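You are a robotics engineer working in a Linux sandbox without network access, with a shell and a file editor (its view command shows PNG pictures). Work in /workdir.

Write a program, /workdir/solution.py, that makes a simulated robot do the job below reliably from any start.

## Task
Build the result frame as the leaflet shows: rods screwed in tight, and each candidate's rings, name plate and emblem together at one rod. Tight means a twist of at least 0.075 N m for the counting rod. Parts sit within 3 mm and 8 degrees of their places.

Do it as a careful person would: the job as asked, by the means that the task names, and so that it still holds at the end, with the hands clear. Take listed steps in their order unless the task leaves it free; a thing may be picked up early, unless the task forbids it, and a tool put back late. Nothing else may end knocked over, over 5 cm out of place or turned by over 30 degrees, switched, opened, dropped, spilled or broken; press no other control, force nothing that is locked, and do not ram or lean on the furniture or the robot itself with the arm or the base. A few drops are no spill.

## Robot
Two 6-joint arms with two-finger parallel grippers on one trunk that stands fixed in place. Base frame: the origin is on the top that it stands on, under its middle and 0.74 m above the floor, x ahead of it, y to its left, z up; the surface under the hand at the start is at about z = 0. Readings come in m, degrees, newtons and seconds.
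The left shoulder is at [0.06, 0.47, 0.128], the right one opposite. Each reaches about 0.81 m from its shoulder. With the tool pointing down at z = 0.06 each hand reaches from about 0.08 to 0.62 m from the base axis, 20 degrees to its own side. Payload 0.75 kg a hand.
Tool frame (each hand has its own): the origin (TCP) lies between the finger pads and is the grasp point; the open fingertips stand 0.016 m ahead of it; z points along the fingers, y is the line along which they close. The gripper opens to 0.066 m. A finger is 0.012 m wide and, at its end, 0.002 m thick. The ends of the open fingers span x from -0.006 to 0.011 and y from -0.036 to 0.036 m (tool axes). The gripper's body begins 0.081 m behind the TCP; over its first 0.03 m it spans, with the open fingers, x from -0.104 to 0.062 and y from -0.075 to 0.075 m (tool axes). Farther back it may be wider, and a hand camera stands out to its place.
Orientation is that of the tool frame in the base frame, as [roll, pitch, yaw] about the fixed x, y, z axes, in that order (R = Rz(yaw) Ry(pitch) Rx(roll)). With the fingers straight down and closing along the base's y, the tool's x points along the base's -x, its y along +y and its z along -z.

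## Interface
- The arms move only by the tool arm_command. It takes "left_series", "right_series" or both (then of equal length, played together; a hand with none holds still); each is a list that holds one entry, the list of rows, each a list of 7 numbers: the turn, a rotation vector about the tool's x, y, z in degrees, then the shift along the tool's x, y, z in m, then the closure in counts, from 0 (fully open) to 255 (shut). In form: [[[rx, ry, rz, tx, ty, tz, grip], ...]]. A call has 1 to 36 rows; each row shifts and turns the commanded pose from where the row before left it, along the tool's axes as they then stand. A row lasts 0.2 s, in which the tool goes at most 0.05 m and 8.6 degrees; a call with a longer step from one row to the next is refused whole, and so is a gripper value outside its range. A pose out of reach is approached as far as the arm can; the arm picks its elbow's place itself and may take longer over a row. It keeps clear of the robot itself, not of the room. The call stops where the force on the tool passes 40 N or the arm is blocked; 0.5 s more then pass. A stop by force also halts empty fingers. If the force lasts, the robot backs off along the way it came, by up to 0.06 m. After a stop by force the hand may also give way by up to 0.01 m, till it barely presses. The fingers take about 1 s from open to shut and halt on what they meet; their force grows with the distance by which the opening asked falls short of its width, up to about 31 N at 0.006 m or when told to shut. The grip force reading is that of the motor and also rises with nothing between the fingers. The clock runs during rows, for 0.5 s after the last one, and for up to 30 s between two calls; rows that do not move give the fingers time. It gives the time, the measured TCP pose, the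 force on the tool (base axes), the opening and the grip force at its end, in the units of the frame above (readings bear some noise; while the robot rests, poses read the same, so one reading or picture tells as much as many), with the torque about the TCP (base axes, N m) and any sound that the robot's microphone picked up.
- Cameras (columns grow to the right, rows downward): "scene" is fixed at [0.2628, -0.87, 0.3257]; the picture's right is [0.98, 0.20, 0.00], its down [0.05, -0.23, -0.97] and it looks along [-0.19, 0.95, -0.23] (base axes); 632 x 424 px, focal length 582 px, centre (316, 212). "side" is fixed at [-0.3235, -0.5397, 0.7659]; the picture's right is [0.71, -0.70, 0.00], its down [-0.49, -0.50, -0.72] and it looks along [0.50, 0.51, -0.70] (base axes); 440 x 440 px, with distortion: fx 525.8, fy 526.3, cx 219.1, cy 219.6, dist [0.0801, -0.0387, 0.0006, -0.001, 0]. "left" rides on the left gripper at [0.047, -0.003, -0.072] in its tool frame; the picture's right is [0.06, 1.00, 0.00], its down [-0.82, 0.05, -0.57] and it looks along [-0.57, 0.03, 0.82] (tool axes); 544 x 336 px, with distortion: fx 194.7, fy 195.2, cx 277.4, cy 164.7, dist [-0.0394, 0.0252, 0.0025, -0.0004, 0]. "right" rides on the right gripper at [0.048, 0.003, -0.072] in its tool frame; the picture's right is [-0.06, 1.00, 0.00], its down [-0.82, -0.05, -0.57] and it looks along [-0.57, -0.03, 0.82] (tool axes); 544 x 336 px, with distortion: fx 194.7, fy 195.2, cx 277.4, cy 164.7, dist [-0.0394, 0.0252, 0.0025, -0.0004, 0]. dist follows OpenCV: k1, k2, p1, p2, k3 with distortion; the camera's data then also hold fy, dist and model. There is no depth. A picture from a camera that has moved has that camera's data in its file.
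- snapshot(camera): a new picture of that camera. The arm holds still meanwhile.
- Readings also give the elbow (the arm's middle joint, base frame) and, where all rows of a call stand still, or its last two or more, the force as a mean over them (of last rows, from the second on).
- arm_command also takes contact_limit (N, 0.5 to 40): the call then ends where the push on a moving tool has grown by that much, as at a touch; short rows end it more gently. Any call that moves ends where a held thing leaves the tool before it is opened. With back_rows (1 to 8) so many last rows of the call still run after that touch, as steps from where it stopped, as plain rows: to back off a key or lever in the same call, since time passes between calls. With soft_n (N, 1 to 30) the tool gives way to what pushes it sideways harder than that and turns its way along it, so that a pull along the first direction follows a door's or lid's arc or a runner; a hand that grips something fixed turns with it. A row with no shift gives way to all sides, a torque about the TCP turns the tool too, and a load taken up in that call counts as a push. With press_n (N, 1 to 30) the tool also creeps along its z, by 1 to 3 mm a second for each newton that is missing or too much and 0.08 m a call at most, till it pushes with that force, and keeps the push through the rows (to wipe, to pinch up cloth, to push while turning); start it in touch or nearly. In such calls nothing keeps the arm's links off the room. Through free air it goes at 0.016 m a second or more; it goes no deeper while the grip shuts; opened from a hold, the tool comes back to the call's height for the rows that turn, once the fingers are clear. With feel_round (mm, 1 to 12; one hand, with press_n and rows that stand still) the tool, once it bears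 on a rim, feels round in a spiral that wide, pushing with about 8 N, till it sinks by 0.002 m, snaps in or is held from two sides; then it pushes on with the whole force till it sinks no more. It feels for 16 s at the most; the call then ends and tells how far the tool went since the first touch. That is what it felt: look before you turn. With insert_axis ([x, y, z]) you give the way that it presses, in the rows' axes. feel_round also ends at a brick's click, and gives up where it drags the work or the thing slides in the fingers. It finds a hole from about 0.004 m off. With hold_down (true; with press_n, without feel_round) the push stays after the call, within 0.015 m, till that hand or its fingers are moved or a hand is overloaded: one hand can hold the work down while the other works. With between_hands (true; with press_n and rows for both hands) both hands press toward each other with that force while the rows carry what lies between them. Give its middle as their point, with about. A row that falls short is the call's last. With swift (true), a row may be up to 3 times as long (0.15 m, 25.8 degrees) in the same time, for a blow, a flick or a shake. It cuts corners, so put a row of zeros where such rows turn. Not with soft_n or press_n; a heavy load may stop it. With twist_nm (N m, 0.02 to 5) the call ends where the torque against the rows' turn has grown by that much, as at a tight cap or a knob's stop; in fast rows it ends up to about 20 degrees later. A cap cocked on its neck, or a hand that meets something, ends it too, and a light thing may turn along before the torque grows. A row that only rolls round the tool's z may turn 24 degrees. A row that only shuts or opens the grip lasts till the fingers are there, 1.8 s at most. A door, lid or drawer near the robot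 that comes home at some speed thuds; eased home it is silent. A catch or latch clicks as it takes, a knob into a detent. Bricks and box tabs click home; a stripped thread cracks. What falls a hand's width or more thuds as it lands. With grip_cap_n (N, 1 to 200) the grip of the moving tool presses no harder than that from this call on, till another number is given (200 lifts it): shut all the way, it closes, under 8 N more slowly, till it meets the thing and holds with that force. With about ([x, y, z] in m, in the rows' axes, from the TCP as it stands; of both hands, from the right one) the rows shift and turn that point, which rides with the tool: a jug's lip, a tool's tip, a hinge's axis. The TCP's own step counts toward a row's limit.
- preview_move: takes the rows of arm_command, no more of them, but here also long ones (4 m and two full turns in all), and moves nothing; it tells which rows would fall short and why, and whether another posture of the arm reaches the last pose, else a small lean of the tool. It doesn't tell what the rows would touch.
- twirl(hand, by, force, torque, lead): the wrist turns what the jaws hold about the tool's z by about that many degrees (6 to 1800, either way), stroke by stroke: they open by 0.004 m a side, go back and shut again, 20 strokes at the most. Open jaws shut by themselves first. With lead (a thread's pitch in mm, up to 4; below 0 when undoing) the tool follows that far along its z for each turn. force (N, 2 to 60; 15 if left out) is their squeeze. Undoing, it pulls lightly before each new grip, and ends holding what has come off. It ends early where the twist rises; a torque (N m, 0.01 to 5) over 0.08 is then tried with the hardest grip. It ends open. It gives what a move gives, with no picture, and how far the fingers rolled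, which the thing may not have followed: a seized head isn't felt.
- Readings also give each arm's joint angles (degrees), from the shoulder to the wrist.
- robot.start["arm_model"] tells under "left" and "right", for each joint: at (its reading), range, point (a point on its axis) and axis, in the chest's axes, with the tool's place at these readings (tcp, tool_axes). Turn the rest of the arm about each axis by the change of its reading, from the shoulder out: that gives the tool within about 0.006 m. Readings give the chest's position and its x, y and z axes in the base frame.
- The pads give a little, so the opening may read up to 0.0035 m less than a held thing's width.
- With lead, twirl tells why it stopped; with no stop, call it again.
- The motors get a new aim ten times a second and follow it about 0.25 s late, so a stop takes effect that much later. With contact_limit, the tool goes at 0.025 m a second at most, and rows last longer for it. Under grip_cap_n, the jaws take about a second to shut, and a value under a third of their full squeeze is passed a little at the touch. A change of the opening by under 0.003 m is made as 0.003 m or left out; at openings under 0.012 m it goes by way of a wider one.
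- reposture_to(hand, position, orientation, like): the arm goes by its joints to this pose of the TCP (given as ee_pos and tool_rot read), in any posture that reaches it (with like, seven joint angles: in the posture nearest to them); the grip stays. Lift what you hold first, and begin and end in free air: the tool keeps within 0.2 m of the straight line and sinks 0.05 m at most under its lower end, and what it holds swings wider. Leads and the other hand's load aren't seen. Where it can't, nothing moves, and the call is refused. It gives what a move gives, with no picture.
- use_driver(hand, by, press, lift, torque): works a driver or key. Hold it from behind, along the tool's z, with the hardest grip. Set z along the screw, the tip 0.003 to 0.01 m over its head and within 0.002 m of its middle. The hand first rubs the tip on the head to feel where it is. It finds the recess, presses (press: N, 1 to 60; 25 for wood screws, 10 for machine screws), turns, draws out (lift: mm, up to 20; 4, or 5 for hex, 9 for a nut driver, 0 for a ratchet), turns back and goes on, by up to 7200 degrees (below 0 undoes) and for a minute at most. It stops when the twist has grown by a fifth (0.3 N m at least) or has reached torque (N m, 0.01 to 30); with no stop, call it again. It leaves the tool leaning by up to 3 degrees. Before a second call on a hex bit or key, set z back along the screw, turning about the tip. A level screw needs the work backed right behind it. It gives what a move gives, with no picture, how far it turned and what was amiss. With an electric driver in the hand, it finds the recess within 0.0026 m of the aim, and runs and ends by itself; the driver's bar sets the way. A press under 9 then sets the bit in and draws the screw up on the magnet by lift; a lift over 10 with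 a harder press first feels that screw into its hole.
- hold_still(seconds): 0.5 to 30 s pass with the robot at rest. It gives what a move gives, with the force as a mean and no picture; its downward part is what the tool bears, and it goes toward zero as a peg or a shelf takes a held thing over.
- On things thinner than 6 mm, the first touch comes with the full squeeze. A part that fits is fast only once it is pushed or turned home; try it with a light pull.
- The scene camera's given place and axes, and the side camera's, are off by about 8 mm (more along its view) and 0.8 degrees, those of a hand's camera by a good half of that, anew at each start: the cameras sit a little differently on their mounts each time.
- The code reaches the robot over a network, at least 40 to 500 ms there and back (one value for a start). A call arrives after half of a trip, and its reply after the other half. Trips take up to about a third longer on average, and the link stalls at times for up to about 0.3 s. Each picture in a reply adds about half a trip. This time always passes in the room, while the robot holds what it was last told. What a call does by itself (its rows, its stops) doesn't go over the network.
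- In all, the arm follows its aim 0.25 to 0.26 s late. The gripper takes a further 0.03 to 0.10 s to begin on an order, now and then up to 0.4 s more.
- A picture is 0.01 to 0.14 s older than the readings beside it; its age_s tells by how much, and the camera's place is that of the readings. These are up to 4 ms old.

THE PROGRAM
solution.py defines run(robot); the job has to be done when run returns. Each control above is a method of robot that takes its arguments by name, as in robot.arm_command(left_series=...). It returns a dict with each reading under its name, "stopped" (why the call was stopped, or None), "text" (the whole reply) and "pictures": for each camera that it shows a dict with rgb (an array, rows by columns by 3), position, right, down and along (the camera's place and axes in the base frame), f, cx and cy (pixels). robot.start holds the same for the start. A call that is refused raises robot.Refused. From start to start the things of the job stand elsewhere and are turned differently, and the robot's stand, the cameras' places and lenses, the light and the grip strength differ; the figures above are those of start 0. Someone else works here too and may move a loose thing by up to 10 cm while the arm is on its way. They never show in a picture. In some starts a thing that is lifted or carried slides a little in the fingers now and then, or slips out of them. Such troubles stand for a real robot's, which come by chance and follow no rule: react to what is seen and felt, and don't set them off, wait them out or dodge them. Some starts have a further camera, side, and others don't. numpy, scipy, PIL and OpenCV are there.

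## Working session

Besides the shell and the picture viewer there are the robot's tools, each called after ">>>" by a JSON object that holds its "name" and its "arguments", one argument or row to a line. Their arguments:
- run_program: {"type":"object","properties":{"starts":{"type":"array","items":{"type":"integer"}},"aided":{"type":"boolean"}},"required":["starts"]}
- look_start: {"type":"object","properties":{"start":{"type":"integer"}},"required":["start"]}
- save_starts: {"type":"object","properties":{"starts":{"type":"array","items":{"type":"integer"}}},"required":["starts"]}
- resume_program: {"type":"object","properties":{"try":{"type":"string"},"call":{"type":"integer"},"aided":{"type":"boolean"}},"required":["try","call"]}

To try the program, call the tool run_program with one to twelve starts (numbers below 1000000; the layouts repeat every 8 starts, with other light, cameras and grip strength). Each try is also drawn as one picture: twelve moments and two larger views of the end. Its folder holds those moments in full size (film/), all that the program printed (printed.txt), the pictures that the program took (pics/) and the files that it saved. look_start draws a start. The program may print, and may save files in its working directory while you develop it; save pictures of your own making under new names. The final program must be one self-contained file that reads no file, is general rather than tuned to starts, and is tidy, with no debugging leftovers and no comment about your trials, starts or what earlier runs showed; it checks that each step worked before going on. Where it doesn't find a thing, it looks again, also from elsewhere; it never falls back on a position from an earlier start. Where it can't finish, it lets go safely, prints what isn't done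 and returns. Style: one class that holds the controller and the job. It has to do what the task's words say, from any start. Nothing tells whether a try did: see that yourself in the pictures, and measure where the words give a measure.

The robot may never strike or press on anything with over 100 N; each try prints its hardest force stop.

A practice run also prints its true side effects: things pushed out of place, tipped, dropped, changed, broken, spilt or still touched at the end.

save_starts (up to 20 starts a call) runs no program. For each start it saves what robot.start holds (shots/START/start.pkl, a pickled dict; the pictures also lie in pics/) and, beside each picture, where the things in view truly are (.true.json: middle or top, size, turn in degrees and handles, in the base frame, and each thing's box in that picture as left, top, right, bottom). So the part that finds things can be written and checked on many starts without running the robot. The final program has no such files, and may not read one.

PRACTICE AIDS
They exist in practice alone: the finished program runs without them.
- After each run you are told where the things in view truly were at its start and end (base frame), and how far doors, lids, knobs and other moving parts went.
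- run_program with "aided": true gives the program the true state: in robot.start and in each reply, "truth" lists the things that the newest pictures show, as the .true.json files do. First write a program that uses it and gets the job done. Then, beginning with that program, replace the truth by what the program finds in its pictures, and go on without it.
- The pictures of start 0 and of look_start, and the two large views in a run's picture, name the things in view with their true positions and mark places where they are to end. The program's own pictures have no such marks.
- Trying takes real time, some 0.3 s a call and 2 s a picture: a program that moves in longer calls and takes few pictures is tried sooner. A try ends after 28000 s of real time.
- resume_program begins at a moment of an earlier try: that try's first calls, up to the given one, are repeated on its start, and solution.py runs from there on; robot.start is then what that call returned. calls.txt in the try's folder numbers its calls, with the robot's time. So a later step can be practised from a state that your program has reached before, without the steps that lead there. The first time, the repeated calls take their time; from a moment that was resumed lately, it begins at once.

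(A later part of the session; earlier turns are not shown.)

```bash
cd /workdir && cat src/a_head.py
```

```text
"""Builds the result frame with two arms and their hand cameras.

The arms are first calibrated against the parts on the table. Every part is then found by fitting
its edges to the pictures, looked at again before it is taken and while it is held, and checked
once it has been put in. Lengths are in metres and angles in degrees, unless a name says otherwise.
"""
from itertools import product
from types import SimpleNamespace

import cv2
import numpy as np
from numpy.linalg import inv, norm
from scipy.spatial import ConvexHull
from scipy.spatial.transform import Rotation

MM = 1e-3
HANDS = ("left", "right")
SIDE = {"left": 1, "right": -1}
X, Y, Z = np.eye(3)


# ---------------------------------------------------------------- frames

def shift(x=0.0, y=0.0, z=0.0):
    pose = np.eye(4)
    pose[:3, 3] = x, y, z
    return pose


def turn(axis, degrees):
    pose = np.eye(4)
    pose[:3, :3] = cv2.Rodrigues(np.radians(degrees) * axis)[0]
    return pose


def from_twist(twist):
    """The pose of a shift and a rotation vector in radians."""
    pose = shift(*twist[:3])
    pose[:3, :3] = cv2.Rodrigues(np.array(twist[3:], float))[0]
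    return pose


def to_twist(pose):
    return np.r_[pose[:3, 3], Rotation.from_matrix(pose[:3, :3]).as_rotvec()]


def apply(pose, points):
    return np.asarray(points) @ pose[:3, :3].T + pose[:3, 3]


def unit(vectors):
    return vectors / (norm(vectors, axis=-1, keepdims=True) + 1e-12)


def yaw_of(pose):
    return np.degrees(np.arctan2(pose[1, 0], pose[0, 0]))


def lean_of(pose):
    return np.degrees(np.arccos(np.clip(abs(pose[2, 2]), 0, 1)))


def pointing_down(azimuth, tilt=0.0):
    """A tool whose camera looks towards the azimuth and whose fingers lean that way by the tilt."""
    return turn(Z, azimuth) @ turn(Y, 180 - tilt)


# ---------------------------------------------------------------- arms

SHOULDER = np.array([0.06, 0.47, 0.128])
UPPER_ARM = np.array([0.06, 0.0, 0.3])
FOREARM = 0.3
WRIST_TO_TCP = 0.1997
JOINT_LOW = np.array([-170, -100, 22, -170, -100, -170])
JOINT_HIGH = np.array([170, 67, 170, 170, 121, 170])


def shoulder_of(hand):
    return SHOULDER * [1, SIDE[hand], 1]


def forward(hand, joints):
    """The tool's pose at these joint angles."""
    s = -SIDE[hand]
    return (shift(*shoulder_of(hand)) @ turn(Z, s * joints[0]) @ turn(Y, joints[1])
            @ shift(*UPPER_ARM) @ turn(Y, joints[2] - 90) @ shift(FOREARM) @ turn(X, s * joints[3])
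            @ turn(Y, joints[4]) @ turn(X, s * joints[5]) @ shift(WRIST_TO_TCP) @ turn(Y, 90))


def inverse(hand, tool):
    """The joint angles, with elbow and wrist up, for a pose of the tool; None if out of reach."""
    s = -SIDE[hand]
    wrist = apply(tool, [0, 0, -WRIST_TO_TCP]) - shoulder_of(hand)
    upper, span = norm(UPPER_ARM), norm(wrist)
    if not 0.05 < span < upper + FOREARM:
        return None
    waist = np.degrees(np.arctan2(wrist[1], wrist[0]))
    rise = np.arcsin(wrist[2] / span)
    lift = np.arccos((upper ** 2 + span ** 2 - FOREARM ** 2) / (2 * upper * span))
    bend = np.arccos((span ** 2 - upper ** 2 - FOREARM ** 2) / (2 * upper * FOREARM))
    rest = np.arctan2(UPPER_ARM[2], UPPER_ARM[0])
    shoulder, elbow = np.degrees([rest - rise - lift, np.pi / 2 - rest + bend])
    m = (turn(Z, waist) @ turn(Y, shoulder + elbow - 90)).T @ tool @ turn(Y, -90)
    a, b, c = np.degrees([np.arctan2(m[1, 0], -m[2, 0]), np.arccos(np.clip(m[0, 0], -1, 1)),
                          np.arctan2(m[0, 1], m[0, 2])])
    return np.array([s * waist, shoulder, elbow, s * a, b, s * c])


# ---------------------------------------------------------------- shapes, given in mm

CLASSES = ("wood", "yellow", "green", "blue")
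COLOURS = CLASSES + ("brass", "steel", "hole", "dark")


def solid(points, colour):
    """A convex body with its planes, its edges and the normals of the faces beside each edge."""
    points = np.asarray(points, float) * MM
    hull = ConvexHull(points)
    normals = hull.equations[:, :3]
    edges = [(points[np.delete(hull.simplices[a], k)], normals[[a, b]])
             for a in range(len(normals)) for k, b in enumerate(hull.neighbors[a])
             if a < b and normals[a] @ normals[b] < 0.9999]
    centre = (points.min(0) + points.max(0)) / 2
    return SimpleNamespace(
        planes=np.unique(hull.equations.round(7), axis=0), colour=COLOURS.index(colour),
        ends=np.array([e[0] for e in edges]), normals=np.array([e[1] for e in edges]),
        points=points, faces=points[hull.simplices], centre=centre, radius=norm(points - centre, axis=1).max())


def box(xs, ys, zs, colour):
    return solid([(x, y, z) for x in xs for y in ys for z in zs], colour)


def circle(radius, sides=24):
    angles = np.arange(sides) * 2 * np.pi / sides
    return np.c_[np.cos(angles), np.sin(angles)] * radius * 2 / (1 + np.cos(np.pi / sides))


def round_body(x, y, profile, colour, sides=24):
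    """A body of revolution about a vertical axis, from its (radius, height) pairs."""
    return solid([(x + a, y + b, z) for radius, z in profile for a, b in circle(radius, sides)], colour)


def hole(x, y, z, radius):
    return round_body(x, y, [(radius, z - 0.02), (radius, z + 0.02)], "hole", 12)


def cutout(outline, thickness, colour):
    """An upright flat figure from its (y, z) outline."""
    return solid([(x, y, z) for y, z in outline for x in (-thickness / 2, thickness / 2)], colour)


def around(middle, half):
    return middle - half, middle + half


def moved(solids, pose):
    return [solid(apply(pose, s.points) / MM, COLOURS[s.colour]) for s in solids if COLOURS[s.colour] != "hole"]


PITCH = 85
POCKET_X, HOLE_X = -34, 20
BASE_TOP, POCKET_DEPTH = 30, 8
RACK_TOP, RACK_PITCH, RACK_FLOOR = 40, 60, 6
ROD_LENGTH, STUD_LENGTH, THREAD_LENGTH = 105, 11, 6.5
RING_HEIGHT, BAR_HEIGHT, SOCKET_DEPTH, PEG_HEIGHT = 16, 18, 10, 12


def base_solids(colour):
    solids = [box(around(0, 55), around(0, 140), (16, BASE_TOP), colour),
              box(around(0, 55), around(0, 140), (0, 16), "dark")]
    rim = BASE_TOP, BASE_TOP + POCKET_DEPTH
    for y in (-PITCH, 0, PITCH):
        solids.append(hole(HOLE_X, y, BASE_TOP, 3.4))
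        for s in (-1, 1):
            solids.append(box(around(POCKET_X + s * 9.35, 1.15), around(y, 31.5), rim, "brass"))
            solids.append(box(around(POCKET_X, 10.5), around(y + s * 30.35, 1.15), rim, "brass"))
    return solids


def rack_solids(colour):
    return [box(around(0, 30), around(0, 90), (0, RACK_TOP), colour)]


def bar_solids(colour):
    return [box(around(0, 16), around(0, 110), (0, BAR_HEIGHT), colour)] + [
        box(around(0, 3.7), around(y, 3.7), (BAR_HEIGHT, BAR_HEIGHT + PEG_HEIGHT), "steel") for y in (-PITCH, 0, PITCH)]


def rod_solids(colour):
    return [round_body(0, 0, [(6, 0), (6, ROD_LENGTH - 1.4), (4.7, ROD_LENGTH)], colour, 16),
            round_body(0, 0, [(1.8, -STUD_LENGTH), (2.8, 2 - STUD_LENGTH), (2.8, 0)], colour, 12)]


def ring_solids(colour):
    edge = [(19.6, 0), (20.5, 0.5), (21, 1.4)]
    return [round_body(0, 0, edge + [(radius, RING_HEIGHT - z) for radius, z in edge], colour),
            hole(0, 0, RING_HEIGHT, 6.6)]


def plate_solids(colour):
    return [box(around(0, 7), around(0, 28), (0, 30), colour)]


def emblem_foot(colour):
    return [box(around(0, 12), around(0, 12), (0, 18), colour), box(around(0, 4), around(0, 4), (18, 32), colour)]


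def star_solids(colour):
    def corner(radius, degrees):
        return radius * np.sin(np.radians(degrees)), 39 + radius * np.cos(np.radians(degrees))
    return emblem_foot(colour) + [
        cutout([corner(0, 0), corner(10.6, a - 36), corner(24, a), corner(10.6, a + 36)], 9, colour)
        for a in range(0, 360, 72)]


def tree_solids(colour):
    return emblem_foot(colour) + [cutout(circle(17.4) + [0, 44.8], 9, colour)]


def book_solids(colour):
    return emblem_foot(colour) + [
        cutout([(0, 23), (s * 21.5, 28.5), (s * 21.5, 56), (0, 49)], 8.5, colour) for s in (-1, 1)]


def finger_solids(width, margin=0.0):
    """The fingers in the tool's frame, each as a pointed front and a root."""
    sections = [(16.5, -2, 8.5, 0, 3), (-22, -16, 16, 2, 17), (-40, -23, 22, 3, 22), (-52, -27, 32, 3, 22),
                (-78, -24, 24, 3, 22)]
    rings = [[(x, y, z + margin) for x in (back - margin, front + margin) for y in (inner - margin, outer + margin)]
             for z, back, front, inner, outer in sections]
    return [solid([(x, s * (width / MM / 2 + y), z) for x, y, z in sum(piece, [])], "dark")
            for s in (-1, 1) for piece in (rings[:3], rings[2:])]


def room_solids():
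    """What the hands keep away from: the mast, the arms' feet, and the back of the table with the leaflet."""
    solids = [round_body(0, 0, [(58, 0), (58, 45)], "dark", 12),
              solid([(x + a, b, z) for x, z in ((0, 0), (-30, 600)) for a, b in circle(42, 12)], "dark"),
              solid([(x, y, z) for x, z in ((415, 0), (470, 400), (700, 0), (700, 400)) for y in (-300, 300)], "dark")]
    for y in (-470, 470):
        solids += [round_body(60, y, [(104, 0), (104, 20)], "dark", 8), round_body(60, y, [(90, 0), (90, 100), (80, 170)], "dark", 12)]
    return solids


def body_solids():
    """The gripper behind its fingers: the rail, the cameras on both sides, the wrist."""
    return [box(xs, around(0, half), zs, "dark") for xs, half, zs in (
        ((-6, 6), 6, (-79, -71)), ((-26, 26), 75, (-105, -79)), ((-104, -26), 24, (-140, -85)),
        ((26, 62), 18, (-105, -68)), ((-36, 36), 40, (-200, -105)))]


def surface_points(solids, spacing=0.008):
    """Points spread over the faces of the solids, their corners among them."""
    points = []
    for face in np.concatenate([s.faces for s in solids]):
        steps = np.linspace(0, 1, int(norm(face - np.roll(face, 1, 0), axis=1).max() / spacing * 1.5) + 2)
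        a, b = (v.ravel() for v in np.meshgrid(steps, steps))
        points.append((np.c_[a, b, 1 - a - b] @ face)[a + b < 1.001])
    points = np.concatenate(points)
    spread = points[np.unique(np.round(points / spacing), axis=0, return_index=True)[1]]
    return np.concatenate([spread] + [s.points for s in solids])


def depth_in(solids, points):
    """How far each point lies outside the nearest of the solids; below zero inside."""
    return np.min([(points @ s.planes[:, :3].T + s.planes[:, 3]).max(-1) for s in solids], axis=0)


def cast(eye, points, bodies):
    """Along the rays from the eye to the points: how far the first body is, and its colour."""
    rays = unit(points - eye)
    first, colour = np.full(len(rays), np.inf), np.full(len(rays), -1)
    for pose, solids in bodies:
        origin, local = apply(inv(pose), eye), rays @ pose[:3, :3]
        for s in solids:
            to_centre = s.centre - origin
            room = to_centre @ to_centre - s.radius ** 2
            near = np.flatnonzero(local @ to_centre > (np.sqrt(room) if room > 0 else -np.inf))
            if len(near):
                slope = local[near] @ s.planes[:, :3].T + 1e-12
                t = -(s.planes[:, :3] @ origin + s.planes[:, 3]) / slope
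                enter, leave = np.where(slope < 0, t, 0).max(1), np.where(slope > 0, t, np.inf).min(1)
                hit = (enter < leave) & (enter > 0) & (enter < first[near])
                first[near[hit]], colour[near[hit]] = enter[hit], s.colour
    return first, colour


def edge_points(solids, eye, spacing):
    """Points on the edges that face the eye, with tangents, outward directions and colours."""
    ends = np.concatenate([s.ends for s in solids])
    normals = np.concatenate([s.normals for s in solids])
    colour = np.concatenate([np.full(len(s.ends), s.colour) for s in solids])
    sight, along = ends.mean(1) - eye, ends[:, 1] - ends[:, 0]
    facing = np.einsum("ijk,ik->ij", normals, sight) < 0
    sharp = (normals[:, 0] * normals[:, 1]).sum(1) < 0.8
    across = np.cross(along, sight)
    angle = norm(across, axis=1) / (sight ** 2).sum(1)
    seen = ((facing[:, 0] != facing[:, 1]) | (sharp & facing.all(1))) & (angle > spacing / 5)
    counts = np.where(seen, np.clip(np.round(angle / spacing), 1, 60), 0).astype(int)
    edge = np.repeat(np.arange(len(ends)), counts)
    part = (np.arange(len(edge)) - (np.cumsum(counts) - counts)[edge] + 0.5) / counts[edge]
    outward = unit(across) * np.sign((across * normals.sum(1)).sum(1))[:, None]
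    return ends[edge, 0] + part[:, None] * along[edge], unit(along)[edge], outward[edge], colour[edge]


# ---------------------------------------------------------------- pictures

def camera_pose(picture):
    u, _, vt = np.linalg.svd(np.c_[picture["right"], picture["down"], picture["along"]])
    pose = shift(*picture["position"])
    pose[:3, :3] = u @ vt
    return pose


def project(lens, points):
    """The pixels of points given in the camera's frame; far off the picture if they are behind it."""
    depth = np.maximum(points[..., 2], 1e-4)
    x, y = points[..., 0] / depth, points[..., 1] / depth
    k1, k2, p1, p2, k3 = lens.distortion
    r2 = np.minimum(x * x + y * y, 4.0)
    gain = 1 + r2 * (k1 + r2 * (k2 + r2 * k3))
    pixels = np.stack([x * gain + 2 * p1 * x * y + p2 * (r2 + 2 * x * x),
                       y * gain + 2 * p2 * x * y + p1 * (r2 + 2 * y * y)], -1)
    return np.where(points[..., 2:] > 0.01, pixels * lens.focal + lens.centre, -1e4)


def make_lens(picture):
    """A camera's optics, with the rays of a coarse grid of its pixels."""
    rows, columns = picture["rgb"].shape[:2]
    lens = SimpleNamespace(focal=np.array([picture["f"], picture.get("fy", picture["f"])]),
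                           centre=np.array([picture["cx"], picture["cy"]]) - 0.5,
                           distortion=np.array(picture.get("dist", np.zeros(5)), float),
                           size=np.array([columns, rows]), white=None)
    grid = np.stack(np.meshgrid(np.arange(1.5, columns, 4), np.arange(1.5, rows, 4)), -1)
    flat = cv2.undistortPoints(((grid - lens.centre) / lens.focal).reshape(-1, 1, 2), np.eye(3), lens.distortion)
    lens.rays = np.dstack([flat.reshape(grid.shape), np.ones(grid.shape[:2])])
    return lens


def sample(image, pixels):
    """An image's values at an array of rows of pixel positions; zero outside it."""
    return cv2.remap(image, np.clip(pixels, -9, 9999).astype(np.float32), None, cv2.INTER_LINEAR)


def white_of(images):
    """The colour cast of a camera, from the greyish pixels of its pictures."""
    pixels = np.concatenate([image[::4, ::4].reshape(-1, 3) for image in images]).astype(np.float32)
    grey = pixels[(pixels.max(1) > 70) & (pixels.min(1) > 0.65 * pixels.max(1))]
    return np.median(grey / grey.mean(1, keepdims=True), axis=0)


def ramp(values, start, end):
    return np.clip((values - start) / (end - start), 0, 1)


def classify(rgb, white):
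    """For each pixel, how surely it is wood, yellow, green or blue, from 0 to 255."""
    hue, saturation, value = cv2.split(cv2.cvtColor(
        cv2.GaussianBlur(rgb.astype(np.float32) / white, (0, 0), 0.6), cv2.COLOR_RGB2HSV))
    lit = ramp(saturation * value, 6, 14)
    bands = [(20, 24, 36, 39, 0.15, 0.28), (35, 39, 60, 75, 0.22, 0.42),
             (65, 90, 160, 180, 0.10, 0.26), (213, 218, 245, 260, 0.16, 0.34)]
    return np.dstack([255 * ramp(hue, a, b) * ramp(hue, d, c) * ramp(saturation, low, high) * lit
                      for a, b, c, d, low, high in bands]).astype(np.uint8)


def membership(classes, colour):
    """How well pixels with these class values suit the colours, from 0 to 1."""
    weights = np.r_[[[1, 0, 0, 0], [0.45, 1, 0, 0], [0, 0, 1, 0], [0, 0, 0, 1], [0.7, 1, 0, 0]], -np.ones((3, 4))][colour]
    mixed = (classes * weights[:, None]).sum(-1) / 255
    return np.clip(np.where(weights[:, :1] < 0, 1 + mixed, mixed), 0, 1)
```

```bash
cd /workdir && cat src/b_see.py
```

```text
# ---------------------------------------------------------------- the job

CANDIDATES = (("yellow", 5, "star"), ("green", 3, "tree"), ("blue", 2, "book"))
FIGURES = [figure for _, _, figure in CANDIDATES]
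ROUND, TWOFOLD = range(0, 360, 15), (0, 180)
# For each kind of part: its shape, the turns that leave it the same, its grips (height, direction and
# width), and how far it goes down from its first touch to its seat.
KINDS = {"base": (base_solids, (0,), [], 0),
         "rack": (rack_solids, TWOFOLD, [], 0),
         "rod": (rod_solids, ROUND, [(50, 0, 12)], STUD_LENGTH - THREAD_LENGTH),
         "ring": (ring_solids, ROUND, [(9.5, 0, 42)], None),
         "plate": (plate_solids, TWOFOLD, [(22, 0, 14), (22, 90, 56)], POCKET_DEPTH),
         "bar": (bar_solids, TWOFOLD, [(10, 0, 32)], SOCKET_DEPTH),
         "star": (star_solids, TWOFOLD, [(10, 0, 24), (38, 0, 9)], PEG_HEIGHT),
         "tree": (tree_solids, TWOFOLD, [(10, 0, 24), (38, 0, 9)], PEG_HEIGHT),
         "book": (book_solids, TWOFOLD, [(10, 0, 24), (38, 0, 9)], PEG_HEIGHT)}
PAD = np.array([0.002, 0.0, 0.0105])
TILTS = (0, 10, 20, 30, 40, -15, -30)
HOVER, RELEASE = 0.02, 0.008
NEARBY = [(0, 0), (0, 0)] + [(r * np.cos(a), r * np.sin(a)) for r, a in zip(np.linspace(0.0012, 0.003, 8), np.arange(8) * 2.4)]
TIGHT = 0.075
# Where the right hand looks over the table from: x, y, z, azimuth and tilt. The left hand mirrors it.
STATIONS = [(0.25, -0.22, 0.25, 0, 4), (0.20, -0.20, 0.25, 0, -12), (0.15, -0.22, 0.25, 0, -28), (0.18, -0.14, 0.25, 90, -15),
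            (0.20, -0.04, 0.20, 170, -8), (0.19, 0.0, 0.18, 90, 20), (0.17, -0.03, 0.18, 20, -5)]
TABLE = (-0.08, 0.46), (-0.62, 0.62)
# Spreads of a part's pose (metres, radians): on the table, free in space, seen again, and in the fingers.
RESTING = np.array([0.02, 0.02, 1e-6, 1e-5, 1e-5, 0.3])
FLOATING = np.array([0.02, 0.02, 0.01, 0.06, 0.06, 0.2])
REVISITED = np.array([0.002, 0.002, 0.0002, 0.0005, 0.0005, 0.02])
HELD = np.array([0.0002, 0.0001, 0.0002, 0.001, 0.003, 0.001])
SLID = np.array([0.004, 0.0002, 0.004, 0.003, 0.1, 0.003])
# Spreads of an arm's errors: its stand (a twist), its joints (radians), its camera (a twist).
ARM_SPREAD = np.r_[[0.004] * 3, [0.007] * 3, 0.01, 0.02, 0.02, 0.06, 0.06, 0.06, [0.005] * 3, [0.005] * 3]


class ResultFrameJob:
    def __init__(self, robot):
        self.robot = robot
        self.reading = robot.start
        self.arms = {hand: self.make_arm(hand) for hand in HANDS}
        self.room = room_solids()
        self.failed = []
        self.body_points, self.finger_points = surface_points(body_solids()), surface_points(finger_solids(0), 0.006)
        self.base, self.rack, self.bar = (self.make_part(kind, "wood") for kind in ("base", "rack", "bar"))
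        self.rods = [self.make_part("rod", "steel") for _ in CANDIDATES]
        self.rings = [[self.make_part("ring", colour) for _ in range(votes)] for colour, votes, _ in CANDIDATES]
        self.plates = [self.make_part("plate", colour) for colour, _, _ in CANDIDATES]
        self.emblems = [self.make_part(figure, colour) for colour, _, figure in CANDIDATES]
        self.parts = [self.base, self.rack, self.bar, *self.rods, *self.plates, *self.emblems, *sum(self.rings, [])]

    def make_arm(self, hand):
        picture = self.reading["pictures"][hand]
        tool = self.read_tool(hand)
        return SimpleNamespace(
            hand=hand, lens=make_lens(picture), mount=inv(tool) @ camera_pose(picture), errors=np.zeros(18),
            command=inverse(hand, tool), expected=inverse(hand, tool), slack=np.zeros(6), grip=0, load=None, parked=False)

    @staticmethod
    def make_part(kind, colour):
        """A part's pose is None till it is found, and is given in the tool's frame while it is held."""
        name = f"{colour} {kind}" if colour in CLASSES[1:] else kind
        shape, turns, grips, entry = KINDS[kind]
        solids = shape(colour)
        return SimpleNamespace(kind=kind, colour=colour, name=name, solids=solids, points=surface_points(solids),
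                               turns=turns, grips=grips, entry=entry, pose=None, holder=None, done=False)

    def read_tool(self, hand):
        tool = shift(*self.reading[hand + "_ee_pos"])
        tool[:3, :3] = Rotation.from_euler("xyz", self.reading[hand + "_tool_rot"], degrees=True).as_matrix()
        return tool

    # ------------------------------------------------------------ seeing

    @staticmethod
    def true_tool(arm, joints, errors=None):
        errors = arm.errors if errors is None else errors
        stand = shift(*shoulder_of(arm.hand))
        return stand @ from_twist(errors[:6]) @ inv(stand) @ forward(arm.hand, joints + np.degrees(errors[6:12]))

    def camera_of(self, view, errors=None):
        errors = view.arm.errors if errors is None else errors
        return self.true_tool(view.arm, view.joints, errors) @ view.arm.mount @ from_twist(errors[12:])

    def pose_in(self, view, part):
        """Where a part is at the moment of a picture."""
        if part.holder is None:
            return part.pose
        return self.true_tool(part.holder, view.joints if part.holder is view.arm else self.joints(part.holder)) @ part.pose

    def make_view(self, arm, picture):
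        joints = inverse(arm.hand, camera_pose(picture) @ inv(arm.mount))
        view = SimpleNamespace(arm=arm, joints=joints, rgb=picture["rgb"], classes=None,
                               fingers=finger_solids(self.reading[arm.hand + "_width"], 1.2))
        if arm.lens.white is not None:
            view.classes = classify(view.rgb, arm.lens.white)
        return view

    def bodies_in(self, view, without=None):
        known = [(self.pose_in(view, part), part.solids) for part in self.parts
                 if part.pose is not None and part is not without]
        return known + [(self.true_tool(view.arm, view.joints), view.fingers)]

    def match(self, view, part, reach):
        """Finds the part's edges in a picture within so many pixels of where they should be."""
        lens, camera, pose = view.arm.lens, self.camera_of(view), self.pose_in(view, part)
        to_camera = inv(camera) @ pose
        points, tangent, outward, colour = edge_points(part.solids, inv(to_camera)[:3, 3], 4 / lens.focal[0])
        pixels = project(lens, apply(to_camera, points))
        distance = norm(apply(to_camera, points), axis=1)
        shown = np.flatnonzero((pixels > 3).all(1) & (pixels < lens.size - 4).all(1) & (distance < 0.5))
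        beside = points[shown] + outward[shown] * distance[shown, None] * 0.002
        first, behind = cast(camera[:3, 3], apply(pose, beside), self.bodies_in(view))
        outer = (behind != colour[shown]) & (colour[shown] != COLOURS.index("dark"))
        keep = (first > distance[shown] - 0.0015) & (outer | (reach <= 3))
        shown, outer = shown[keep], outer[keep]
        if not len(shown):
            return None
        points, pixels, colour = points[shown], pixels[shown], colour[shown]
        along = unit(project(lens, apply(to_camera, points + 1e-4 * tangent[shown])) - pixels)
        normal = along[:, ::-1] * [1, -1]
        out = project(lens, apply(to_camera, points + 1e-4 * outward[shown])) - pixels
        normal *= np.sign((normal * out).sum(1))[:, None]

        steps = np.arange(-reach - 2, reach + 2.1, 0.5)
        line = pixels[:, None] + steps[:, None] * normal[:, None]
        image = view.rgb.astype(np.float32)
        profile = sum(sample(image, line + k * along[:, None]) for k in (-1, 0, 1)) / 3
        suits = membership(sample(view.classes, line), colour)
        is_hole = colour == COLOURS.index("hole")
        suits[is_hole] = -profile[is_hole].mean(2) / 30
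        strength = norm(profile[:, 2:] - profile[:, :-2], axis=2)
        before, peak, after = strength[:, 2:-4], strength[:, 3:-3], strength[:, 4:-2]
        contrasting = outer & (colour != COLOURS.index("steel"))
        sense = np.where(contrasting[:, None], ramp(suits[:, :-8] - suits[:, 8:], 0.05, 0.4), 0.6)
        inside = ((line > 0) & (line < lens.size - 1)).all(2)
        score = (((peak >= before) & (peak > after) & inside[:, :-8] & inside[:, 8:]) * ramp(peak, 2, 14) * sense)
        best = (score * np.exp(-(steps[4:-4] / reach) ** 2)).argmax(1)[:, None]
        before, peak, after, weight = (np.take_along_axis(v, best, 1)[:, 0] for v in (before, peak, after, score))
        offset = steps[4:-4][best[:, 0]] + 0.25 * np.clip((before - after) / (before - 2 * peak + after - 1e-6), -1, 1)
        return SimpleNamespace(view=view, part=part, points=points, normal=normal, weight=weight, outer=outer & ~is_hole,
                               found=pixels + offset[:, None] * normal, miss=offset)

    def matches(self, views, parts, reach):
        return [m for m in (self.match(view, part, reach) for view in views for part in parts) if m is not None]

    def adjust(self, matches, parts, priors, spread, scale, arms=()):
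        """One robust Gauss-Newton step on the parts' poses and the errors of the arms."""
        column = {id(item): 6 * i for i, item in enumerate(parts)}
        column.update({id(arm): 6 * len(parts) + 18 * i for i, arm in enumerate(arms)})
        weights = np.concatenate([spread] * len(parts) + [ARM_SPREAD] * len(arms)) ** -2.0
        pivots = {id(part): np.eye(4) if part.holder else shift(*prior[:3, 3]) for part, prior in zip(parts, priors)}
        state = np.concatenate([to_twist(inv(pivots[id(part)]) @ part.pose @ inv(prior) @ pivots[id(part)])
                                for part, prior in zip(parts, priors)]
                               + [arm.errors for arm in arms])
        hessian, gradient, sways = np.diag(weights), weights * state, {}
        for m in matches:
            view, lens, camera = m.view, m.view.arm.lens, self.camera_of(m.view)
            to_camera = inv(camera) @ self.pose_in(view, m.part)
            seen = apply(to_camera, m.points)
            pixels = project(lens, seen)
            m.miss = ((pixels - m.found) * m.normal).sum(1)
            slope = np.stack([((project(lens, seen + 1e-6 * e) - pixels) * m.normal).sum(1) for e in (X, Y, Z)], 1) / 1e-6
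            to_pivot = inv(pivots[id(m.part)]) @ m.part.pose
            local = slope @ to_camera[:3, :3] @ to_pivot[:3, :3].T
            jacobian = np.c_[local, np.cross(apply(to_pivot, m.points), local)]
            columns = column[id(m.part)] + np.arange(6)
            if id(view.arm) in column:
                if id(view) not in sways:
                    sways[id(view)] = np.array([to_twist(inv(camera) @ self.camera_of(view, view.arm.errors + 1e-6 * e))
                                                for e in np.eye(18)]).T / 1e-6
                jacobian = np.c_[jacobian, -np.c_[slope, np.cross(seen, slope)] @ sways[id(view)]]
                columns = np.r_[columns, column[id(view.arm)] + np.arange(18)]
            weighted = jacobian.T * (m.weight / (1 + (m.miss / scale) ** 2))
            hessian[np.ix_(columns, columns)] += weighted @ jacobian
            gradient[columns] += weighted @ m.miss
        step = -np.linalg.solve(hessian, gradient)
        for part in parts:
            part.pose = pivots[id(part)] @ from_twist(step[column[id(part)]:][:6]) @ inv(pivots[id(part)]) @ part.pose
        for arm in arms:
            arm.errors = arm.errors + step[column[id(arm)]:][:18]

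    def fit(self, views, parts, spread=RESTING, reaches=(8, 4, 2), arms=()):
        """Fits the parts to the pictures and returns the last matches."""
        priors = [part.pose for part in parts]
        for reach in reaches:
            matches = self.matches(views, parts, reach)
            for scale in (reach / 2, reach / 3, reach / 4):
                self.adjust(matches, parts, priors, spread, scale, arms)
        return matches

    @staticmethod
    def support(matches):
        """The share of the outline that was found in its place; little if little of it shows."""
        found = sum((m.outer & (m.weight > 0.15) & (abs(m.miss) < 1.2)).sum() for m in matches)
        return found / (sum(m.outer.sum() for m in matches) + 3)

    def evidence(self, view, part):
        """Per pixel: 1 where the part's colour shows unexplained, -1 where it does not, 0 if unknown."""
        lens, camera = view.arm.lens, self.camera_of(view)
        first, _ = cast(camera[:3, 3], apply(camera, lens.rays.reshape(-1, 3)), self.bodies_in(view, part))
        free = cv2.resize(np.isinf(first).reshape(lens.rays.shape[:2]).astype(np.uint8), tuple(lens.size))
        colours = view.classes.astype(np.float32) / 255
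        own = colours[..., CLASSES.index(part.colour)] + (colours[..., 1] if part is self.base else 0)
        known = cv2.erode(free, np.ones((5, 5))) * np.maximum(ramp(view.rgb.max(2), 35, 60), own)
        return np.dstack([(2 * np.minimum(own, 1) - 1) * known, known]).astype(np.float32)

    def guesses(self, views, part, count):
        """The upright poses on the table at which the part's colour and section agree best with the pictures."""
        solids = [s for s in part.solids if COLOURS[s.colour] == part.colour]
        corners = np.concatenate([s.points for s in solids])
        low, high, size = corners[:, 2].min(), corners[:, 2].max(), norm(corners[:, :2], axis=1).max()
        step = 0.005 if size > 0.05 else 0.003
        grid = np.stack(np.meshgrid(*(np.arange(a, b, step) for a, b in TABLE), indexing="ij"), -1)
        heights = np.linspace(low, high, 9)[[1, 4, 7]]
        layers = np.zeros((3, *grid.shape), np.float32)
        for view in views:
            evidence, to_camera = self.evidence(view, part), inv(self.camera_of(view))
            for layer, z in zip(layers, heights):
                seen = apply(to_camera, np.dstack([grid, np.full(grid.shape[:2], z)]))
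                layer += sample(evidence, project(view.arm.lens, seen)) * ramp(norm(seen, axis=2), 0.6, 0.3)[..., None]
        layers = layers[..., 0] / (layers[..., 1] + 0.3)
        span = np.arange(-round(size / step) - 3, round(size / step) + 4) * step
        patch = np.stack(np.meshgrid(span, span, indexing="ij"), -1)
        yaws = [0] if part.kind == "ring" else np.arange(-90, 90, 4 if size > 0.05 else 12)
        scores = np.zeros((len(yaws), *grid.shape[:2]), np.float32)
        for score, yaw in zip(scores, yaws):
            for k, (layer, z) in enumerate(zip(layers, heights)):
                depth = depth_in(solids, apply(turn(Z, -yaw), np.dstack([patch, np.full(patch.shape[:2], z)])))
                inside, rim = depth < step / 4, (depth > step) & (depth < 3 * step)
                kernel = inside / inside.sum() / 3 - (k == 1) * rim / rim.sum() / 3
                score += cv2.filter2D(layer, -1, kernel.astype(np.float32), borderType=cv2.BORDER_CONSTANT)
        best, poses = scores.max(0), []
        while len(poses) < count and best.max() > 0.25:
            i, j = np.unravel_index(best.argmax(), best.shape)
            poses.append(shift(*grid[i, j]) @ turn(Z, yaws[scores[:, i, j].argmax()]))
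            best[norm(grid - grid[i, j], axis=2) < 0.025] = 0
        return poses

    def find(self, views, part, count=3):
        """Searches the whole table for a part. Its pose is None afterwards if it does not show."""
        best, best_support = None, 0.55
        quarters = (0, 90) if part.kind in FIGURES else (0,)
        for guess in [pose @ turn(Z, angle) for pose in self.guesses(views, part, count) for angle in quarters]:
            part.pose = guess
            support = self.support(self.fit(views, [part]))
            if support > best_support + 0.05:
                best, best_support = part.pose, support
            if support > 0.85:
                break
        part.pose = best
        return best is not None

    def calibrate(self, views):
        """Finds the base in each picture by itself, then the arms' errors that make the pictures agree."""
        arms = list(self.arms.values())
        for arm in arms:
            arm.lens.white = white_of([view.rgb for view in views if view.arm is arm])
        matches, poses = [], []
        for view in views:
            view.classes = classify(view.rgb, view.arm.lens.white)
            for guess in self.guesses([view], self.base, 1):
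                self.base.pose = guess
                found = self.fit([view], [self.base], FLOATING, (14, 10, 6, 4, 3, 2))
                if self.support(found) > 0.5:
                    matches += found
                    poses.append([*guess[:2, 3], yaw_of(guess)])
        if any(sum(m.view.arm is arm for m in matches) < 2 for arm in arms):
            return False
        x, y, yaw = np.median(poses, axis=0)
        self.base.pose = prior = shift(x, y) @ turn(Z, yaw)
        for scale in np.geomspace(40, 0.7, 12):
            self.adjust(matches, [self.base], [prior], RESTING, scale, arms)
        return self.support(self.fit(views, [self.base], RESTING, (4, 3, 2), arms)) > 0.55
```

```bash
cd /workdir && cat src/c_move.py
```

```text
    # ------------------------------------------------------------ moving

    def joints(self, arm):
        return inverse(arm.hand, self.read_tool(arm.hand))

    def tool(self, arm):
        return self.true_tool(arm, self.joints(arm))

    def width(self, arm):
        return self.reading[arm.hand + "_width"]

    @staticmethod
    def solve(arm, tool):
        """The joint readings at which the tool truly has this pose; None if the arm cannot take it."""
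        stand = shift(*shoulder_of(arm.hand))
        joints = inverse(arm.hand, stand @ inv(from_twist(arm.errors[:6])) @ inv(stand) @ tool)
        if joints is None:
            return None
        joints = joints - np.degrees(arm.errors[6:12])
        return joints if ((JOINT_LOW <= joints) & (joints <= JOINT_HIGH)).all() else None

    def send(self, arm, rows, **options):
        """Plays rows, and tells whether they ran to their end."""
        for start in range(0, len(rows), 36):
            part = [[*map(float, row), arm.grip] for row in rows[start:start + 36]]
            self.reading = self.robot.arm_command(**{arm.hand + "_series": [part]}, **options)
            if self.reading["stopped"] or "out of reach" in self.reading["text"]:
                self.rebase(arm)
                return False
        return True

    def rebase(self, arm):
        """Notes that the arm's aim now lies where the arm is."""
        arm.command = arm.command - arm.slack + self.joints(arm) - arm.expected
        arm.expected, arm.slack = self.joints(arm), np.zeros(6)

    def relax(self, arm):
        """Takes the aim back to where the arm is, so that it neither presses nor creeps."""
        before = arm.command
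        self.rebase(arm)
        self.send(arm, self.rows_between(arm, np.linspace(before, arm.command, 3)))

    def roll(self, arm, angle):
        """Turns the wrist about the fingers' axis and returns the twist that it then reads."""
        count, change = int(abs(angle) / 22) + 1, -SIDE[arm.hand] * angle * np.eye(6)[5]
        arm.command, arm.expected = arm.command + change, arm.expected + change
        self.send(arm, [[0, 0, angle / count, 0, 0, 0]] * count)
        return self.reading[arm.hand + "_moment"][2]

    def play(self, arm, path, speed=0.035, **options):
        """Moves through a list of joint angles. Each joint's aim leads it by what its friction takes."""
        last, aims = self.joints(arm), [arm.command]
        for joints in path:
            reach = norm(apply(forward(arm.hand, joints), [0, 0, -WRIST_TO_TCP])[:2] - shoulder_of(arm.hand)[:2])
            lead = np.sign(joints - last) * np.array([0.2, 0.1 + 1.1 * reach, 0.35, 0.1, 0.1, 0.2])
            lead = np.where(abs(joints - last) > 0.02, lead, arm.slack)
            aims.append(aims[-1] + joints - last + lead - arm.slack)
            last, arm.slack = joints, lead
        aims = np.array(aims)
        fine = np.concatenate([np.linspace(a, b, int(abs(b - a).max() / 3) + 1, endpoint=False)
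                               for a, b in zip(aims, aims[1:])] + [aims[-1:]])
        steps = self.rows_between(arm, fine)
        length = np.r_[0, np.cumsum(np.maximum(norm(steps[:, 3:], axis=1) / speed, norm(steps[:, :3], axis=1) / 6.5))]
        phase = np.linspace(0, 1, int(length[-1] * 1.25) + 2)
        along = (phase - 0.2 * np.sin(2 * np.pi * phase) / (2 * np.pi)) * length[-1]
        arm.command, arm.expected, arm.parked = aims[-1], last, False
        return self.send(arm, self.rows_between(arm, np.array([np.interp(along, length, q) for q in fine.T]).T), **options)

    @staticmethod
    def rows_between(arm, path):
        poses = [forward(arm.hand, joints) for joints in path]
        steps = np.array([to_twist(inv(a) @ b) for a, b in zip(poses, poses[1:])])
        return np.c_[np.degrees(steps[:, 3:]), steps[:, :3]]

    def straight(self, arm, start, goal):
        """Joint angles along the straight way between two poses, as far as it is within reach."""
        twist = to_twist(inv(start) @ goal)
        path = []
        for part in np.linspace(0, 1, int(norm(twist[:3]) / 0.012 + norm(twist[3:]) / 0.15) + 2)[1:]:
            joints = self.solve(arm, start @ from_twist(twist * part))
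            if joints is None:
                break
            path.append(joints)
        return path

    def move(self, arm, goal, point=(0, 0, 0), speed=0.02, **options):
        """A straight move that ends with a point of the tool in its place. The wrist's joints stick and
        slip, so small corrections are left to the first three joints."""
        path, now = self.straight(arm, self.tool(arm), goal), self.joints(arm)
        if not path:
            return False
        still = (abs(path[-1] - now) < 0.6) & (np.arange(6) >= 3)
        for i, joints in enumerate(path):
            wanted, joints = apply(self.true_tool(arm, joints), point), np.where(still, now, joints)
            at = apply(self.true_tool(arm, joints), point)
            slope = np.array([apply(self.true_tool(arm, joints + 0.01 * e), point) - at for e in np.eye(6)[:3]]).T / 0.01
            path[i] = joints + np.r_[np.linalg.solve(slope, wanted - at), 0, 0, 0]
        return self.play(arm, path, speed, **options)

    def offset(self, arm, goal, point=(0, 0, 0)):
        return apply(self.tool(arm), point) - apply(goal, point)

    def settle(self, arm, goal, point=(0, 0, 0), within=0.001, tries=6):
        """Corrects till a point of the tool is in its place, and tells whether it got there."""
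        for attempt in range(tries + 1):
            off, angle = self.offset(arm, goal, point), np.degrees(norm(to_twist(inv(goal) @ self.tool(arm))[3:]))
            if norm(off[:2]) < within and abs(off[2]) < max(within, 0.001) and angle < 1.2:
                return True
            if attempt == tries or not self.move(arm, goal, point):
                return False

    def set_grip(self, arm, width, **options):
        arm.grip = int(np.clip(round(255 * (1 - width / 0.066)), 0, 255))
        self.send(arm, np.zeros((1, 6)), **options)
        return self.width(arm)

    def hand_points(self, width, load=None):
        """Points on the gripper at this opening, and on what it holds, in the tool's frame."""
        fingers = self.finger_points + np.sign(self.finger_points[:, 1:2] + 1e-9) * Y * width / 2
        tips = self.finger_points[:, 1] == 0
        points = [self.body_points, fingers, fingers[tips] * [1, -1, 1]]
        return np.concatenate(points + ([apply(load.pose, load.points)] if load else []))

    def clearance(self, points, without=(), limit=0.03):
        """How far these points are from the room and from the parts that are not held."""
        least = limit
        bodies = [(part.pose, part.solids) for part in self.parts
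                  if part.pose is not None and part.holder is None and not any(part is other for other in without)]
        low, high = points.min(0), points.max(0)
        for pose, solids in bodies + [(np.eye(4), self.room)]:
            for s in solids:
                centre = apply(pose, s.centre)
                if norm(centre - np.clip(centre, low, high)) < s.radius + least:
                    near = points[((points - centre) ** 2).sum(1) < (s.radius + least) ** 2]
                    if len(near):
                        least = min(least, depth_in([s], apply(inv(pose), near)).min())
        return least

    def climb(self, arm, pose, height):
        """Joint angles from a pose up to a height. Where the arm is too short, the tool leans outwards."""
        outwards = np.cross(unit((pose[:3, 3] - shoulder_of(arm.hand)) * [1, 1, 0]), Z)
        path, lean = [], 0
        for z in np.linspace(pose[2, 3], max(height, pose[2, 3]), int(max(height - pose[2, 3], 0) / 0.02) + 2):
            while True:
                joints = self.solve(arm, shift(*pose[:2, 3], z) @ turn(outwards, lean) @ shift(*-pose[:3, 3]) @ pose)
                if joints is not None and (joints[2] > 30 or z - pose[2, 3] < 0.03):
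                    break
                lean += 4
                if lean > 40:
                    return None
            path.append(joints)
        return path

    def route(self, arm, goal):
        """Up, across and down to a pose, as low as leaves the hand and its load well clear of everything."""
        start, points = self.tool(arm), self.hand_points(self.width(arm), arm.load)
        hub = self.solve(arm, shift(0.25, 0.24 * SIDE[arm.hand], 0.28) @ pointing_down(0))
        best, best_room = None, 0.0
        lowest = min(start[2, 3], goal[2, 3])
        for height, detour in [(h, d) for d in (False, True) for h in np.arange(lowest, 0.34, 0.025)]:
            up, down = self.climb(arm, start, height), self.climb(arm, goal, height)
            if up is None or down is None:
                continue
            stops = [up[-1], np.r_[hub[:5], (up[-1][5] + down[-1][5]) / 2], down[-1]] if detour else [up[-1], down[-1]]
            across = [q for a, b in zip(stops, stops[1:])
                      for q in np.linspace(a, b, int((abs(b - a) / [3, 3, 3, 6, 6, 10]).max()) + 2)]
            room = 0.02
            for joints in across:
                swept = apply(self.true_tool(arm, joints), points)
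                room = min(room, self.clearance(swept, limit=0.02), swept[:, 2].min() - 0.06)
                if room <= best_room:
                    break
            else:
                best, best_room = up[1:] + across[1:] + down[-2::-1], room
                if room >= 0.02:
                    break
        return best

    def travel(self, arm, goal):
        path = self.route(arm, goal)
        return path is not None and self.play(arm, path)

    def reaches(self, arm, goal, rise):
        """Asks the robot whether it would go to a pose, coming down on it from so high."""
        path = self.route(arm, shift(0, 0, rise) @ goal)
        if path is None:
            return False
        path = [self.joints(arm)] + path[::-len(path) // 24][::-1] + self.straight(
            arm, shift(0, 0, rise) @ goal, shift(0, 0, -0.004) @ goal)[::-2][::-1]
        rows = self.rows_between(arm, np.array(path) - path[0] + arm.command - arm.slack)
        try:
            reply = self.robot.preview_move(**{arm.hand + "_series": [[[*map(float, row), arm.grip] for row in rows]]})
        except self.robot.Refused:
            return False
        return "fall short" not in reply["text"]

    def look(self, arm):
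        return self.make_view(arm, self.robot.snapshot(camera=arm.hand)["pictures"][arm.hand])

    def park(self, arm):
        arm.parked = arm.parked or self.travel(arm, shift(0.28, 0.42 * SIDE[arm.hand], 0.26) @ pointing_down(0))

    def make_way(self, arm):
        self.park(self.arms["left" if arm.hand == "right" else "right"])

    def survey(self, arm, stations):
        """Pictures from stations given for the right hand as x, y, z, azimuth and tilt."""
        views, s = [], -SIDE[arm.hand]
        self.make_way(arm)
        for x, y, z, azimuth, tilt in stations:
            if self.travel(arm, shift(x, s * y, z) @ pointing_down(s * azimuth, tilt)):
                views.append(self.look(arm))
        return views
```

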